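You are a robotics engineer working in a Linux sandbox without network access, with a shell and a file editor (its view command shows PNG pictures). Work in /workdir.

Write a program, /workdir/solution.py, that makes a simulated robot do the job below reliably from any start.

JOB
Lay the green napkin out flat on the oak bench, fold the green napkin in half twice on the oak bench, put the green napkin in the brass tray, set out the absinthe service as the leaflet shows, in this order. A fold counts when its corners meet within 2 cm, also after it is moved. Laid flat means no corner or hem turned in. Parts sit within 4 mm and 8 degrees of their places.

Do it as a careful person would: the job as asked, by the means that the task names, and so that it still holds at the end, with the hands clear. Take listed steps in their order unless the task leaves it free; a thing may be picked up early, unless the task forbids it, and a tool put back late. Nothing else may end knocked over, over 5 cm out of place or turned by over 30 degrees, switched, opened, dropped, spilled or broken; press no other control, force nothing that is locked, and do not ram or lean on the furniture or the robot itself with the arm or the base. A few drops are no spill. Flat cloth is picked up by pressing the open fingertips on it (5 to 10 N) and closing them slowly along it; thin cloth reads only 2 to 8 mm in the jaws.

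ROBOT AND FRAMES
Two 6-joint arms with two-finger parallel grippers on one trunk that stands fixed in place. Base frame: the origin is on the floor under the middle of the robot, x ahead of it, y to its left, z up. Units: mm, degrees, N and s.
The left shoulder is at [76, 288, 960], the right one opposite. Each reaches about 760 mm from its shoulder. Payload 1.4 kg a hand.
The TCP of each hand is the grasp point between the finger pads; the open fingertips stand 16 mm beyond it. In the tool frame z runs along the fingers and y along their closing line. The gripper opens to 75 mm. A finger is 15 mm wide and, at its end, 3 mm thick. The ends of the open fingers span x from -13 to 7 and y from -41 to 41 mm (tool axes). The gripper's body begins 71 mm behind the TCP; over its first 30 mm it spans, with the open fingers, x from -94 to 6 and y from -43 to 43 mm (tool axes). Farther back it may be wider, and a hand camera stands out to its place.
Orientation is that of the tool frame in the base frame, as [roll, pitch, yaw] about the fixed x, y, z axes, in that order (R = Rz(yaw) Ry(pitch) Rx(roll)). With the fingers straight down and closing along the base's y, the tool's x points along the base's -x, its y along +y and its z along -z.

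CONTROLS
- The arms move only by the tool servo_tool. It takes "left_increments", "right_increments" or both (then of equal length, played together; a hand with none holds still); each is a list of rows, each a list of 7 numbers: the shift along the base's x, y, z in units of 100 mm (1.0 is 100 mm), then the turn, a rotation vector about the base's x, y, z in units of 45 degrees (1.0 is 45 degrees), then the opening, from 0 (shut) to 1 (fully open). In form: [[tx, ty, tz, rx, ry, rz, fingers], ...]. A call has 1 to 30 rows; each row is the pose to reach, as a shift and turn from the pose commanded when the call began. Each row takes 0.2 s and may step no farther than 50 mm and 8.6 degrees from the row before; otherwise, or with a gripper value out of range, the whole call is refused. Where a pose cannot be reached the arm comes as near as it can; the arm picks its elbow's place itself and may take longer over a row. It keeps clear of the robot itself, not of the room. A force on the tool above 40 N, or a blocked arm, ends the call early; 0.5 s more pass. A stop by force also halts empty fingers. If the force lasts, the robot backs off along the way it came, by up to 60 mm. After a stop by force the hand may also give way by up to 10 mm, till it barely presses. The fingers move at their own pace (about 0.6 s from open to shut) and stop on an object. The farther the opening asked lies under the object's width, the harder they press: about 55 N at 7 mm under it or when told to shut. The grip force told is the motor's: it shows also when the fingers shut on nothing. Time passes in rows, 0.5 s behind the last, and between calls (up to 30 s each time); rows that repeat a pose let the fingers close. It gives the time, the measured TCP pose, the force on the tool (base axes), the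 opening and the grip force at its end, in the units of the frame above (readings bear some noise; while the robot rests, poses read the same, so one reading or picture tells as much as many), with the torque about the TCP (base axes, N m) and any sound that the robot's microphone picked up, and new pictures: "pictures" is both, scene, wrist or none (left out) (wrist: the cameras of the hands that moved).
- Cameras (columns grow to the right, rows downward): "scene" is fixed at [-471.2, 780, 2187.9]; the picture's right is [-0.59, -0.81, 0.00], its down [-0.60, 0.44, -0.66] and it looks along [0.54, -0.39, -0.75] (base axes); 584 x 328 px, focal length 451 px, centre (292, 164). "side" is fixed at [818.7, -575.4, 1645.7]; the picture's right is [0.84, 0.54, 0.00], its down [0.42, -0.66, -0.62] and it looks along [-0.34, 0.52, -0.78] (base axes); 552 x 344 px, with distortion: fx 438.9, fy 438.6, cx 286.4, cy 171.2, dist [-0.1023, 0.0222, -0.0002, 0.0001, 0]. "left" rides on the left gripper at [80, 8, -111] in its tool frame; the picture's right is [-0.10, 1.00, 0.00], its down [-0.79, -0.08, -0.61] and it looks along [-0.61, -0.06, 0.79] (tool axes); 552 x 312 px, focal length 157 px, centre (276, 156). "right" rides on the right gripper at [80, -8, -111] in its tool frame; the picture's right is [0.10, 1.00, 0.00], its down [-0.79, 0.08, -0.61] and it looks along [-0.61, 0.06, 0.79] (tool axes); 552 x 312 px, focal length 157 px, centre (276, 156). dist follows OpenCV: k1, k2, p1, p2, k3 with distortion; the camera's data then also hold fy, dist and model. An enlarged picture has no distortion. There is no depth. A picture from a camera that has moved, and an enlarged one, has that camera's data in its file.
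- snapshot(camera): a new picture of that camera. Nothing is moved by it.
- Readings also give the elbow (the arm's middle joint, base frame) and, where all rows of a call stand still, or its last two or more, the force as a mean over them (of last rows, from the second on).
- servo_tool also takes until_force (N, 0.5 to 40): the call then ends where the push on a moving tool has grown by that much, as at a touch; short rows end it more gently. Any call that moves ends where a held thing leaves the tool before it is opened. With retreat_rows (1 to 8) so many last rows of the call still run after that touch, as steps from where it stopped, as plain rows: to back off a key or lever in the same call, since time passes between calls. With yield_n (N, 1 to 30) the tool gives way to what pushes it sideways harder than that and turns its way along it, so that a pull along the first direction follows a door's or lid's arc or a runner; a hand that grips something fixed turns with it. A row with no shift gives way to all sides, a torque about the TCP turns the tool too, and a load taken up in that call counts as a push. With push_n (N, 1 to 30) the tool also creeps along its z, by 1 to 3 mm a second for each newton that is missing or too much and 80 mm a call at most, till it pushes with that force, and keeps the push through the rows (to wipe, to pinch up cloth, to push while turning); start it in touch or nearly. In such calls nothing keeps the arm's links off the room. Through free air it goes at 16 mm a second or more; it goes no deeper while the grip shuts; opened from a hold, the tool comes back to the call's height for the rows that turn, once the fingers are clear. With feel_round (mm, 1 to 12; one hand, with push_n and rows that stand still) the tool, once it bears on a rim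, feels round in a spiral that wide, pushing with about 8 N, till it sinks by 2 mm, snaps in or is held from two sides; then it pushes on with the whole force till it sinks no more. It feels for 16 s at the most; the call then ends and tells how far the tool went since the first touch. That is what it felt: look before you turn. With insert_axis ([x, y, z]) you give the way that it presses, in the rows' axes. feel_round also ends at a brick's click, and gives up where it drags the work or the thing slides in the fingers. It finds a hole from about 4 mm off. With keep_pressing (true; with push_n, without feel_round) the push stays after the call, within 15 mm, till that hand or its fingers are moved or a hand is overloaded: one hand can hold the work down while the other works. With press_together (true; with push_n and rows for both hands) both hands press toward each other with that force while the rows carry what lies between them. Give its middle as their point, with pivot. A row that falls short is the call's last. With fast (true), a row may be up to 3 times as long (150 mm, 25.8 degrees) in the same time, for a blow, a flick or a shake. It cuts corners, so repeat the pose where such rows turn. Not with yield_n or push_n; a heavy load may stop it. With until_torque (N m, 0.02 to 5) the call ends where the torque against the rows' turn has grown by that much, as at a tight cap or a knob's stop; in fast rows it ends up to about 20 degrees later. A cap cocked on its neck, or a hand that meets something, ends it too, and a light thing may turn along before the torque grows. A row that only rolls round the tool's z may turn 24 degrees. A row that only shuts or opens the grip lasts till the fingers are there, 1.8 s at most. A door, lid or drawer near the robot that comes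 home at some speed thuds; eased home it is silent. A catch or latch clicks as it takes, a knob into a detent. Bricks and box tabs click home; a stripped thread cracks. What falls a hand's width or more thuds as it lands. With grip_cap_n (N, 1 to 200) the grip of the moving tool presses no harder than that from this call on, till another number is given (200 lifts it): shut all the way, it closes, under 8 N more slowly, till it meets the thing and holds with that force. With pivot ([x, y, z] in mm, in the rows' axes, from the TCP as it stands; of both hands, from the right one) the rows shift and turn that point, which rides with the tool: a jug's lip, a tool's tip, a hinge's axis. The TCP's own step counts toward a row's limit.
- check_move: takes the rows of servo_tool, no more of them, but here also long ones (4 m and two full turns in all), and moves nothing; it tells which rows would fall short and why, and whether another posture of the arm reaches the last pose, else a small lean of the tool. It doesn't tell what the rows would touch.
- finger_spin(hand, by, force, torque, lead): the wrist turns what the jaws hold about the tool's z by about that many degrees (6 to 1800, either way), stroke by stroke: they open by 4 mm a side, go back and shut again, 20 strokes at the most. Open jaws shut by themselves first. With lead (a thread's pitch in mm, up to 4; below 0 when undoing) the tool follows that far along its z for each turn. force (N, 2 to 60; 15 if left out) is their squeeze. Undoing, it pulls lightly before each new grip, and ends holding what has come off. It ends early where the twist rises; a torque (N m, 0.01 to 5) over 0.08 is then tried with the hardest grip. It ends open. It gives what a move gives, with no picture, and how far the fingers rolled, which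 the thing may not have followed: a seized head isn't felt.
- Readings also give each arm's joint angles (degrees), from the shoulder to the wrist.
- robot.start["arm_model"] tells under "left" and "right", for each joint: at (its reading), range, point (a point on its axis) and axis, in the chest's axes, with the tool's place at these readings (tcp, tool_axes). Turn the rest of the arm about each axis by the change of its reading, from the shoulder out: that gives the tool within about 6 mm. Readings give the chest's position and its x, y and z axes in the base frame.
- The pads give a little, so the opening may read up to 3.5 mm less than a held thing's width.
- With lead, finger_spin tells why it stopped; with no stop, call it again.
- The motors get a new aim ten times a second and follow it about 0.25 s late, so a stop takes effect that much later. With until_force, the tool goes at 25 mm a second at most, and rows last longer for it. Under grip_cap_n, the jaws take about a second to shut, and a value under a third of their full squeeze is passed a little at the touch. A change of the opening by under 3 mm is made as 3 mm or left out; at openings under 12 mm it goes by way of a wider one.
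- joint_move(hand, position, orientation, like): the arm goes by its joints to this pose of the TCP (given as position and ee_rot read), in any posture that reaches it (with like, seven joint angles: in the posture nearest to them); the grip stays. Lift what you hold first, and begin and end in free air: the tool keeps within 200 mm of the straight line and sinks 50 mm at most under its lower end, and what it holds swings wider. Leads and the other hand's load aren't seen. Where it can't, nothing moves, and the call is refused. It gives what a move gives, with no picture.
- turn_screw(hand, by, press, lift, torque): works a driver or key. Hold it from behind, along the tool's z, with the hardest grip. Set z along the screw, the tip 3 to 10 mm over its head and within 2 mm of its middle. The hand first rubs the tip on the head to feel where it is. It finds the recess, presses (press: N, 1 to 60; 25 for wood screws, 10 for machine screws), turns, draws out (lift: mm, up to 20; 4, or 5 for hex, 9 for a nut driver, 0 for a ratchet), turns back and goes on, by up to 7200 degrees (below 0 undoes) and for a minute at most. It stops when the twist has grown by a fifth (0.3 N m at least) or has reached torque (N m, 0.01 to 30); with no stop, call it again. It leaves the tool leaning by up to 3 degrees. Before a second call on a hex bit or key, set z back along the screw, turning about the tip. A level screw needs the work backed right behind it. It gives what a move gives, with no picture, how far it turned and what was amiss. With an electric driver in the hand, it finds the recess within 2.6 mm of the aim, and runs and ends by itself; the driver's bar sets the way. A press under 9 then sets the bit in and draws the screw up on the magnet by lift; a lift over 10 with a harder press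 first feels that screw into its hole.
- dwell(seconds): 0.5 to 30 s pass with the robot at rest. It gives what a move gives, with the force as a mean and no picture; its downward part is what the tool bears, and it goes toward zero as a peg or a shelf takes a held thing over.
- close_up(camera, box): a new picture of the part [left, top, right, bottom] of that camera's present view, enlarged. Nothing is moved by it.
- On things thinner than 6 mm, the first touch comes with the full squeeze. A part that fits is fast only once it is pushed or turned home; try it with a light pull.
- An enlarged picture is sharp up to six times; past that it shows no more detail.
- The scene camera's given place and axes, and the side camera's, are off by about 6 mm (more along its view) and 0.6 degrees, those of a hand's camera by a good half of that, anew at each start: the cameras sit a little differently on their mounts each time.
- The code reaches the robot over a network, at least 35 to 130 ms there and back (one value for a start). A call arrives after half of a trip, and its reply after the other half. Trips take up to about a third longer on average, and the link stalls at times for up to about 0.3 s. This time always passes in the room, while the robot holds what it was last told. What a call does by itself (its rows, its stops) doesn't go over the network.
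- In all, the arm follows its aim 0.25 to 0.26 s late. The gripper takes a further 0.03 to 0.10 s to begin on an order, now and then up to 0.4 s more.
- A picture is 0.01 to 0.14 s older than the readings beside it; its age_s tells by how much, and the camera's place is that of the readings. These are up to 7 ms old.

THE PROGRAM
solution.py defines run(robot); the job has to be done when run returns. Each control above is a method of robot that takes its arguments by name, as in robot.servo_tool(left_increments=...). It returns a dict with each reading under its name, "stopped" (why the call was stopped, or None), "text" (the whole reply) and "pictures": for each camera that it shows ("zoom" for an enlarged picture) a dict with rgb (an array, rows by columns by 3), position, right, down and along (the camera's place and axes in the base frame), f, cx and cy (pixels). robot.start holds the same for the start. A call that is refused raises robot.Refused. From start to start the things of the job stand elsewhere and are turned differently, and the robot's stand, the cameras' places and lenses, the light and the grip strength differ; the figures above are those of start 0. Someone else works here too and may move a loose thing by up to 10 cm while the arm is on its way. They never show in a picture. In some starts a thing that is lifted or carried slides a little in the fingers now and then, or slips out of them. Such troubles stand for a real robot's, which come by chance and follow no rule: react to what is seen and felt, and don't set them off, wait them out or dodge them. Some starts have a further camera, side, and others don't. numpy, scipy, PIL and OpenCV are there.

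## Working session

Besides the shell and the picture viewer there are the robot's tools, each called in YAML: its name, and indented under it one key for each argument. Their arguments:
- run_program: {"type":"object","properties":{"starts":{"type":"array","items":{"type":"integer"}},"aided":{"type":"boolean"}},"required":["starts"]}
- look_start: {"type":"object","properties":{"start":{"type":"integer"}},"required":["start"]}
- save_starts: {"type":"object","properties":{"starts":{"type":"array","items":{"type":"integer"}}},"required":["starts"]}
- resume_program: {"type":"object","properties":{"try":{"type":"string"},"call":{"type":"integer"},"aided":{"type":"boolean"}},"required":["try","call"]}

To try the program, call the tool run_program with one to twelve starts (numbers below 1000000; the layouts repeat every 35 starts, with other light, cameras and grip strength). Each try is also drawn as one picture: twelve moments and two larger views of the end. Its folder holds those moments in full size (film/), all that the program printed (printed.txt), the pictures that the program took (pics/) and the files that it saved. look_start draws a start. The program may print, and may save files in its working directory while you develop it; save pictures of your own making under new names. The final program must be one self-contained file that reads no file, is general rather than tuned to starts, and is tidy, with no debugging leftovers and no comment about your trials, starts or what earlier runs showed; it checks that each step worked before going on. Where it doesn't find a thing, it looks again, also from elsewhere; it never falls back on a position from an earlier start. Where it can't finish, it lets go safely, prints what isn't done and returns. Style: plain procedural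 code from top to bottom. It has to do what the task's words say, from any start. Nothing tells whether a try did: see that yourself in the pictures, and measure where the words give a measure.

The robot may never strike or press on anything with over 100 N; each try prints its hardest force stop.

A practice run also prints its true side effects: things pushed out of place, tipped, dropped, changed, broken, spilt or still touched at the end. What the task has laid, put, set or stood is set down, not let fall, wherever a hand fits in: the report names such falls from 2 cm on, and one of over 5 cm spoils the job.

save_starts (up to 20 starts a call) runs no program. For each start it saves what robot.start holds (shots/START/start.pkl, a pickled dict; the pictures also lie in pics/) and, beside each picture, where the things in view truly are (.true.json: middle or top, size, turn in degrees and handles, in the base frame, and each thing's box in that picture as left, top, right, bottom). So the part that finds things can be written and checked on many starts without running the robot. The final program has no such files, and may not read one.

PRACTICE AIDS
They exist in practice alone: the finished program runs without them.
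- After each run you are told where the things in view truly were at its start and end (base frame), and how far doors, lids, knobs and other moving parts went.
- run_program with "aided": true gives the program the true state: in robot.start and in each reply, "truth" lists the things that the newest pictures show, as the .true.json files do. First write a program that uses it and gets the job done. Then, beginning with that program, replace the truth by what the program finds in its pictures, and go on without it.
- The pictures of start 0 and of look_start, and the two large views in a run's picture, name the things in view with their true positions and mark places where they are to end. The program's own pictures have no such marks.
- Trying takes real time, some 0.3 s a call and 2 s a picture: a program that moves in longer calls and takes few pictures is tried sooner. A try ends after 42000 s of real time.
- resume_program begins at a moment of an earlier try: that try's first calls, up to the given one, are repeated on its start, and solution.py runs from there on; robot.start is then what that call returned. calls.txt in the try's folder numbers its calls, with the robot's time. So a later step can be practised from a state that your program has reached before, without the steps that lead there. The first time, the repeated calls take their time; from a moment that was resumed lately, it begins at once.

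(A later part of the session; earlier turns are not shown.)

View /workdir/view/z.png

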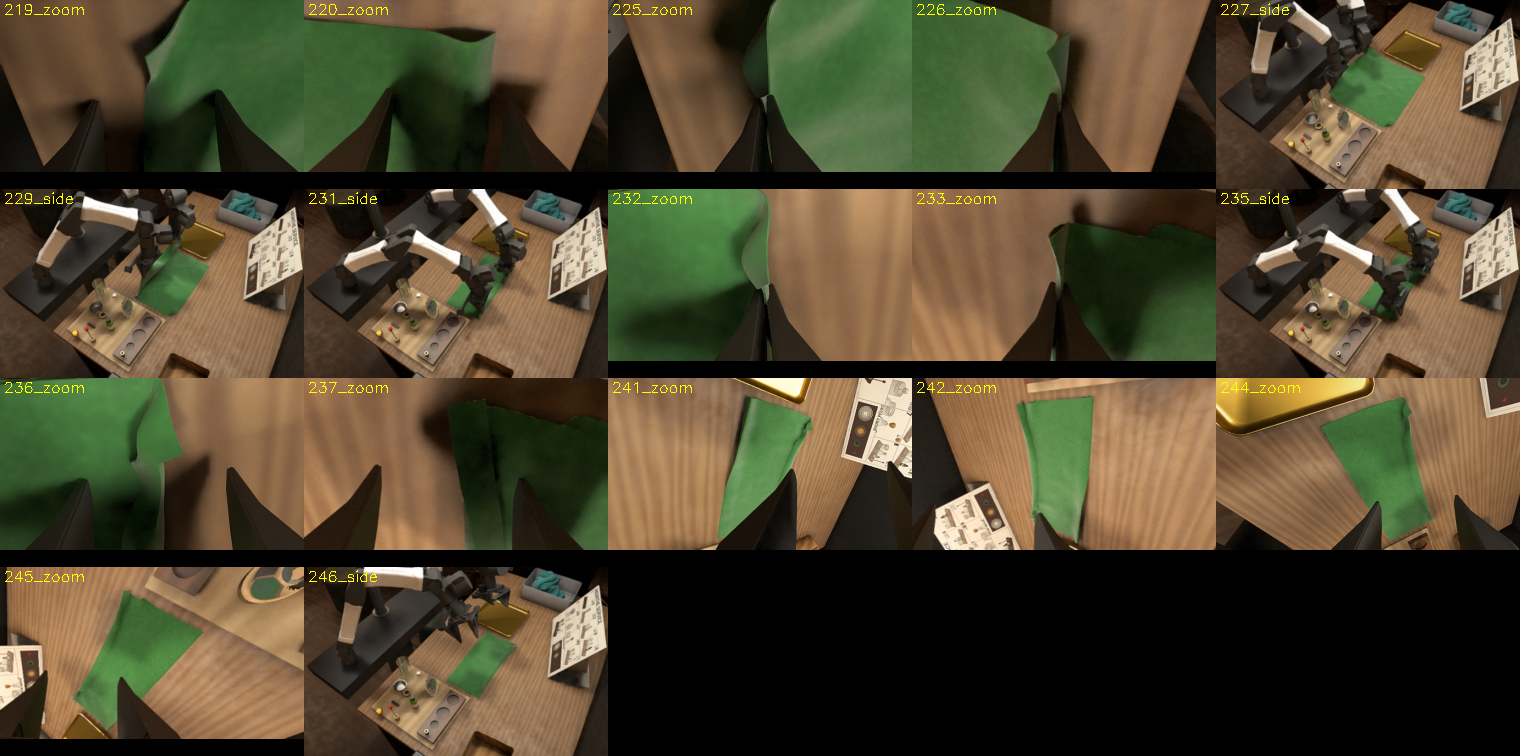

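```bash
cd /workdir; ls; wc -l dev/src/* dev/*.py
```

```text
__pycache__
dev
pics
runs
shots
solution.py
start0
view
    64 dev/src/00_head.py
   291 dev/src/10_arm.py
   264 dev/src/20_cam.py
   115 dev/src/30_cloth.py
    83 dev/ba.py
    65 dev/ba2.py
   142 dev/base.py
    55 dev/common.py
    60 dev/devlog.py
   734 dev/lib.py
    14 dev/ortho.py
    14 dev/ortho2.py
    18 dev/sheet.py
    22 dev/t1.py
    18 dev/t10.py
    37 dev/t11.py
    29 dev/t12.py
     9 dev/t13.py
    23 dev/t14.py
    21 dev/t15.py
    29 dev/t2.py
    51 dev/t3.py
    24 dev/t4.py
    38 dev/t5.py
    48 dev/t6.py
    27 dev/t7.py
    10 dev/t8.py
    25 dev/t9.py
  2330 total
```

```bash
cd /workdir/dev; cat src/00_head.py src/10_arm.py
```

```text
"""Spreads and folds the napkin, puts it in the tray and sets out the absinthe service.

Lengths are in mm, angles in degrees, places in the base frame.
"""
import cv2
import numpy as np
from scipy import ndimage
from scipy.optimize import least_squares
from scipy.spatial.distance import cdist
from scipy.spatial.transform import Rotation

X, Y, Z = np.eye(3)
BENCH = 735.0
ARM = {}
JOB = {}


class Unfinished(Exception):
    """A step that could not be brought to its end."""


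# ---------------------------------------------------------------- geometry

def unit(v):
    v = np.asarray(v, float)
    return v / np.maximum(np.linalg.norm(v, axis=-1, keepdims=True), 1e-12)


def length(v):
    return np.linalg.norm(v, axis=-1)


def turn(vector):
    """The rotation matrix of a rotation vector in degrees."""
    return Rotation.from_rotvec(np.radians(vector)).as_matrix()


def turn_of(matrix):
    return np.degrees(Rotation.from_matrix(matrix).as_rotvec())


def heading(v):
    return np.degrees(np.arctan2(v[1], v[0]))


def along(angle):
    angle = np.radians(angle)
    return np.stack([np.cos(angle), np.sin(angle), np.zeros_like(angle)], -1)


def wrap(angle, period=360):
    return (angle + period / 2) % period - period / 2


def at_height(point, z):
    return np.array([point[0], point[1], z], float)


def pointing(yaw=0.0, lean=0.0, lean_to=None):
    """Tool axes: fingers down and closing across `yaw`, their tips leant out towards `lean_to`."""
    axis = along((yaw if lean_to is None else lean_to) - 90)
    return turn(axis * lean) @ turn(Z * yaw) @ np.diag([-1.0, 1.0, -1.0])


# ---------------------------------------------------------------- arm model

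SIDE = {"left": 1.0, "right": -1.0}
SHOULDER = {hand: np.array([60.0, 300.0 * side, 960.0]) for hand, side in SIDE.items()}
UPPER_ARM, FOREARM, FOREARM_BEND, WRIST = 264.0, 252.2, 13.76, 74.0
HAND = np.array([44.0, 0.0, 166.3])
RANGE = np.array([[-148, 173], [-88, 118], [22, 175], [-88, 88], [2, 178], [-118, 118]], float)
SAG = np.array([0, 0.02, 0.04, 0.17, 0.3, 0])
BACKLASH = np.array([0.14, 0.1, 0.0, 0.12, 0.04, 0.08])
DRAG = np.array([1.0, 0.3, 0.3, 0.06, 0.08, 0.1])
STIFFNESS = np.radians([80, 80, 80, 10, 10, 10])
FULL_OPENING = 75.0


def other_hand(hand):
    return "left" if hand == "right" else "right"


def link_angles(q):
    return np.radians([q[..., 1], q[..., 1] + q[..., 2] - FOREARM_BEND, q[..., 1] + q[..., 2] + q[..., 3]])


def forward(hand, q):
    """Place and axes of the tool for one set of joint angles, or for many."""
    side, q = SIDE[hand], np.asarray(q, float)
    yaw = np.radians(-side * q[..., 0])
    upper, fore, wrist = link_angles(q)
    out = 20 + UPPER_ARM * np.sin(upper) + FOREARM * np.sin(fore) + WRIST * np.sin(wrist)
    up = UPPER_ARM * np.cos(upper) + FOREARM * np.cos(fore) + WRIST * np.cos(wrist)
    axes = Rotation.from_euler("ZYX", np.stack([yaw, wrist, np.radians(side * (90 - q[..., 4]))], -1)).as_matrix()
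    axes = axes @ turn(-side * q[..., 5:] * Z)
    return SHOULDER[hand] + np.stack([out * np.cos(yaw), out * np.sin(yaw), up], -1) + axes @ HAND, axes


def joints(hand, place, axes):
    """The joint angles for a tool pose; out of reach, those of the stretched arm."""
    side = SIDE[hand]
    wrist = place - axes @ HAND - SHOULDER[hand]
    yaw = heading(wrist)
    x, _, z = (turn(Z * -yaw) @ axes).T
    pitch = np.arctan2(z[0], z[2]) % (2 * np.pi)
    out, up = length(wrist[:2]) - 20 - WRIST * np.sin(pitch), wrist[2] - WRIST * np.cos(pitch)
    bend = np.arccos(np.clip((out ** 2 + up ** 2 - UPPER_ARM ** 2 - FOREARM ** 2) / (2 * UPPER_ARM * FOREARM), -1, 1))
    shoulder = np.degrees(np.arctan2(out, up) - np.arctan2(FOREARM * np.sin(bend), UPPER_ARM + FOREARM * np.cos(bend)))
    elbow = np.degrees(bend) + FOREARM_BEND
    normal = np.array([np.cos(pitch), 0, -np.sin(pitch)])
    return np.array([-side * yaw, shoulder, elbow, np.degrees(pitch) - shoulder - elbow,
                     90 + side * np.degrees(np.arcsin(np.clip(z[1], -1, 1))),
                     side * np.degrees(np.arctan2(x @ np.cross(normal, z), x @ normal))])


def leeway(hand, place, axes):
    """How many degrees the tightest joint has left at this pose; below 0 it is out of reach."""
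    q = joints(hand, place, axes) - ARM[hand]["offset"]
    return min((q - RANGE[:, 0]).min(), (RANGE[:, 1] - q).min())


def weight_on_joints(hand, q):
    """The torques (N m) that the arm's own weight puts on its joints."""
    upper, fore, wrist = np.sin(link_angles(q))
    tilt = np.radians(q[4] - 90)
    on_wrist = wrist * (1.05 + 0.62 * np.cos(tilt)) + 0.07 * np.cos(link_angles(q)[2]) * np.cos(np.radians(q[5]))
    on_elbow = on_wrist + 5.44 * fore
    return np.array([0, on_elbow + 8.93 * upper, on_elbow, on_wrist, -0.62 * np.sin(tilt) * -np.cos(link_angles(q)[2]), 0])


def push_on_joints(hand, q):
    """The torques (N m) that the motors need for the force that the tool is to exert."""
    return ARM[hand]["push"] @ slopes(hand, q)[:3] * np.degrees(0.001)


def slack(hand, q, way):
    """How far the links stand from their motors by sag and backlash, after moving that way."""
    weight = weight_on_joints(hand, q) - push_on_joints(hand, q)
    return SAG * weight + BACKLASH * np.tanh((weight - DRAG * way) / (0.6 * DRAG))


def friction(hand, q):
    """How far each motor's order has to lead it, to move it backward and to move it forward."""
    usual = np.array([0.42, 0.35 + 0.11 * abs(weight_on_joints(hand, q)[1]), 0.95, 0.8, 0.8, 0.75])
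    return ARM[hand]["friction"] * [-usual, usual]


# ---------------------------------------------------------------- moving

def read_pose(hand, reply):
    return np.array(reply[hand + "_position"]), Rotation.from_euler("xyz", reply[hand + "_ee_rot"], degrees=True).as_matrix()


def slopes(hand, q):
    """The tool's shift and turn for a degree of each joint."""
    (place, axes), (places, all_axes) = forward(hand, q), forward(hand, q + 0.01 * np.eye(6))
    return np.c_[places - place, turn_of(all_axes @ axes.T)].T / 0.01


def read_joints(hand, reply):
    """The motors' angles, from their own readings and the reading of the tool's pose together."""
    q = np.delete(reply[hand + "_joint angles"], 2)
    (place, axes), (read_place, read_axes) = forward(hand, q), read_pose(hand, reply)
    noise = np.array([0.12] * 3 + [0.04] * 3)
    table = slopes(hand, q) / noise[:, None]
    return q + np.linalg.solve(table.T @ table + np.eye(6) / 0.035 ** 2, table.T @ (np.r_[read_place - place, turn_of(read_axes @ axes.T)] / noise))


def take_readings(reply):
    JOB["reply"] = reply
    for hand, arm in ARM.items():
        q = read_joints(hand, reply)
        step = q - arm["motors"]
        arm["way"] = np.clip(arm["way"] + np.where(abs(step) > 0.06, step, 0) / 0.16, -1, 1)
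        arm["motors"], arm["opening"] = q, reply[hand + "_opening"]
    return reply


def wake(robot):
    """Sets up what is known of the arms before they have moved."""
    JOB.clear()
    JOB["robot"] = robot
    for hand in SIDE:
        model, camera = robot.start["arm_model"][hand], robot.start["pictures"][hand]
        axes = turn(turn_of(np.array(model["tool_axes"]).T))
        place = np.array(model["tcp"]) + robot.start["chest position"]
        q = read_joints(hand, robot.start)
        ARM[hand] = dict(motors=q, order=q, way=np.zeros(6), offset=np.zeros(6), aim=(place, axes), push=np.zeros(3), friction=np.ones((2, 6)),
                         grip=robot.start[hand + "_opening"], mount_error=np.zeros(6), lens=(camera["f"], np.array(camera["rgb"].shape[1::-1])),
                         mount=(axes.T @ (camera["position"] - place), axes.T @ camera_axes(camera)))
    take_readings(robot.start)


def true_joints(hand):
    arm = ARM[hand]
    return arm["motors"] + arm["offset"] + slack(hand, arm["motors"], arm["way"])


def tool(hand):
    """Where the tool truly is."""
    return forward(hand, true_joints(hand))


def send(orders, grips, rest=3, **options):
    """Plays joint orders with their openings, for one hand or both, and rests so many rows. Returns the last reply."""
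    robot, count = JOB["robot"], max(len(order) for order in orders.values()) + rest
    orders = {hand: np.array([ARM[hand]["order"], *order] + [order[-1]] * (count - len(order))) for hand, order in orders.items()}
    grips = {hand: np.array([ARM[hand]["grip"], *grip] + [grip[-1]] * (count - len(grip))) for hand, grip in grips.items()}
    parts = np.ones(count)
    limit = 2.9 if options.get("fast") else 0.96
    for hand, order in orders.items():
        places, axes = forward(hand, order)
        parts = np.max([parts, length(np.diff(places, axis=0)) / 50 / limit,
                        length(turn_of(axes[1:] @ axes[:-1].transpose(0, 2, 1))) / 8.6 / limit], axis=0)
    times = np.concatenate([k + np.arange(1, n + 1) / n for k, n in enumerate(np.ceil(parts).astype(int))])
    for first in range(0, len(times), 30):
        rows = {}
        for hand, arm in ((hand, ARM[hand]) for hand in orders):
            table = np.c_[orders[hand], grips[hand]]
            table = np.stack([np.interp(times[first:first + 30], np.arange(count + 1), column) for column in table.T], 1)
            (place, axes), (places, all_axes) = forward(hand, arm["order"]), forward(hand, table[:, :6])
            rows[hand + "_increments"] = np.c_[(places - place) / 100, turn_of(all_axes @ axes.T) / 45,
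                                               np.clip(table[:, 6] / FULL_OPENING, 0, 1)].tolist()
            arm["order"], arm["grip"] = table[-1, :6], table[-1, 6]
        reply = take_readings(robot.servo_tool(**rows, **options))
        if reply["stopped"] or "out of reach" in reply["text"]:
            for hand in orders:
                ARM[hand].update(order=ARM[hand]["motors"], aim=tool(hand), push=np.zeros(3))
            reply["stopped"] = reply["stopped"] or "out of reach"
            break
    return reply


def lead_of(hand):
    """By how much each motor's order lies ahead of it against the friction."""
    arm = ARM[hand]
    return arm["order"] - arm["motors"] - push_on_joints(hand, arm["motors"]) / STIFFNESS


def orders_for(hand, path, push=None):
    """The motor orders that take the links along a path of true joint angles, leading the friction.

    The force that the tool exerts changes evenly to `push` on the way.
    """
    arm = ARM[hand]
    last, lead, way = true_joints(hand), lead_of(hand), arm["way"]
    orders = []
    for q, arm["push"] in zip(path, np.linspace(arm["push"], arm["push"] if push is None else push, len(path) + 1)[1:]):
        moves = abs(q - last) > 0.07
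        way = np.where(moves, np.sign(q - last), way)
        lead = np.clip(np.where(moves, 9 * way, lead), *friction(hand, q))
        last = np.where(moves, q, last)
        order = q - arm["offset"] - slack(hand, q, way) + lead + push_on_joints(hand, q) / STIFFNESS
        orders.append(np.clip(order, RANGE[:, 0] - [0, 0, 4, 0, 0, 0], RANGE[:, 1] - 1))
    return orders


def line(start, end, step, count=None):
    """Poses along a straight line, the start left out."""
    spin = turn_of(end[1] @ start[1].T)
    count = count or max(1, int(np.ceil(max(length(end[0] - start[0]) / step, length(spin) / min(7.0, step / 3)))))
    return [(start[0] + (end[0] - start[0]) * k, turn(spin * k) @ start[1]) for k in np.arange(1, count + 1) / count]


def drive(paths, grip=None, push=None, free=True, **options):
    """Takes each hand through its true joint angles, one set a row, easing into the last.

    A move that ends in free air tells how much friction the joints have.
    """
    starts = {hand: true_joints(hand) for hand in paths}
    paths = {hand: np.array([starts[hand], *path]) for hand, path in paths.items()}
    paths = {hand: [*path[1:-1], *(path[-1] - np.outer([0.45, 0.15, 0], path[-1] - path[-2]))] for hand, path in paths.items()}
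    reply = send({hand: orders_for(hand, path, push) for hand, path in paths.items()},
                 {hand: [ARM[hand]["grip"] if grip is None else grip] * len(path) for hand, path in paths.items()}, **options)
    for hand, path in paths.items():
        travel = path[-1] - [starts[hand], *path][-5:][0]
        if free and not reply["stopped"]:
            share = np.where([travel < -0.7, travel > 0.7], np.clip(lead_of(hand) / friction(hand, path[-1]), 0.6, 1.5), 1)
            ARM[hand]["friction"] = np.clip(ARM[hand]["friction"] * share ** 0.4, 0.45, 1.9)
    return reply


def follow(paths, grip=None, **options):
    """Takes each hand through its list of true tool poses, one a row."""
    for hand, path in paths.items():
        ARM[hand]["aim"] = path[-1]
    return drive({hand: [joints(hand, *pose) for pose in path] for hand, path in paths.items()}, grip, **options)


def move(hand, *stops, step=35, grip=None, **options):
    """Straight lines through stops, each a place or a (place, axes) pair."""
    path = [ARM[hand]["aim"]]
    for stop in stops:
        path += line(path[-1], stop if isinstance(stop, tuple) else (np.asarray(stop, float), path[-1][1]), step)
    return follow({hand: path[1:]}, grip, **options)


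def swing(goals, grip=None, floor=None):
    """Joint-wise ways through free air to a pose for each hand, the tool kept over `floor`."""
    paths = {}
    for hand, goal in goals.items():
        start, end = joints(hand, *ARM[hand]["aim"]), joints(hand, *goal)
        places, axes = forward(hand, np.linspace(start, end, 9))
        count = int(max(length(np.diff(places, axis=0)).max() / 42,
                        length(turn_of(axes[1:] @ axes[:-1].transpose(0, 2, 1))).max() / 7.6) * 8) + 1
        places, axes = forward(hand, np.linspace(start, end, count + 1)[1:])
        places[:, 2] = np.maximum(places[:, 2], min(ARM[hand]["aim"][0][2], goal[0][2]) if floor is None else floor)
        paths[hand] = list(zip(places, axes))
    return follow(paths, grip)


def settle(hand, within=1.0, tries=4):
    """Brings the joints that stuck short of the aim up to it anew, from above. Returns the miss."""
    goal = joints(hand, *ARM[hand]["aim"])
    for _ in range(tries):
        q = true_joints(hand)
        effect = slopes(hand, q) * (goal - q) * np.array([1, 1, 1, 1.2, 1.2, 1.2])[:, None]
        if length(effect.sum(1)) < within:
            break
        stuck = length(effect.T) > min(0.45 * within, 0.9 * length(effect.T).max())
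        end = np.where(stuck, goal, q)
        back = end - stuck * np.where([0, 1, 1, 1, 0, 0], [0, 1, 1, -1, 0, 0], np.sign(goal - q))
        drive({hand: [back, back, back, (back + end) / 2, end]})
    return length(tool(hand)[0] - ARM[hand]["aim"][0])


def set_fingers(hands, opening, rows=1, **options):
    """Opens or shuts the fingers over so many rows while the arms keep their orders."""
    hands = [hands] if isinstance(hands, str) else hands
    return send({hand: [ARM[hand]["order"]] * rows for hand in hands},
                {hand: list(np.linspace(ARM[hand]["grip"], opening, rows + 1)[1:]) for hand in hands}, **options)



HAND_BALLS = np.array([[-44, 0, -235, 84], [-44, 0, -166, 70], [-44, 0, -100, 48], [-44, 40, -85, 30], [-44, -40, -85, 30], [-20, 0, -45, 30],
                       [0, 30, 0, 16], [0, -30, 0, 16], [30, 0, -135, 25], [85, 0, -118, 30]], float)


def balls(hand, place, axes):
    """Balls, each a middle and a radius, that cover the hand and the forearm."""
    q = joints(hand, place, axes)
    upper, fore, _ = link_angles(q)
    out = along(-SIDE[hand] * q[0])
    elbow = SHOULDER[hand] + (20 + UPPER_ARM * np.sin(upper)) * out + UPPER_ARM * np.cos(upper) * Z
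    forearm = elbow + np.outer(np.linspace(0, FOREARM, 5), np.sin(fore) * out + np.cos(fore) * Z)
    return np.r_[np.c_[place + HAND_BALLS[:, :3] @ axes.T, HAND_BALLS[:, 3]], np.c_[forearm, np.full(5, 60)]]


def clearance(poses):
    """The least room that the arms have, from each other and from the trunk, at a pose for one hand or both."""
    parts = [balls(hand, *pose) for hand, pose in poses.items()]
    room = min((length(np.maximum(part[:, [0, 2]] - (135, 823), 0)) - 75).min() for part in parts)
    if len(parts) == 2:
        room = min(room, (cdist(parts[0][:, :3], parts[1][:, :3]) - parts[0][:, 3:] - parts[1][:, 3]).min())
    return room
```

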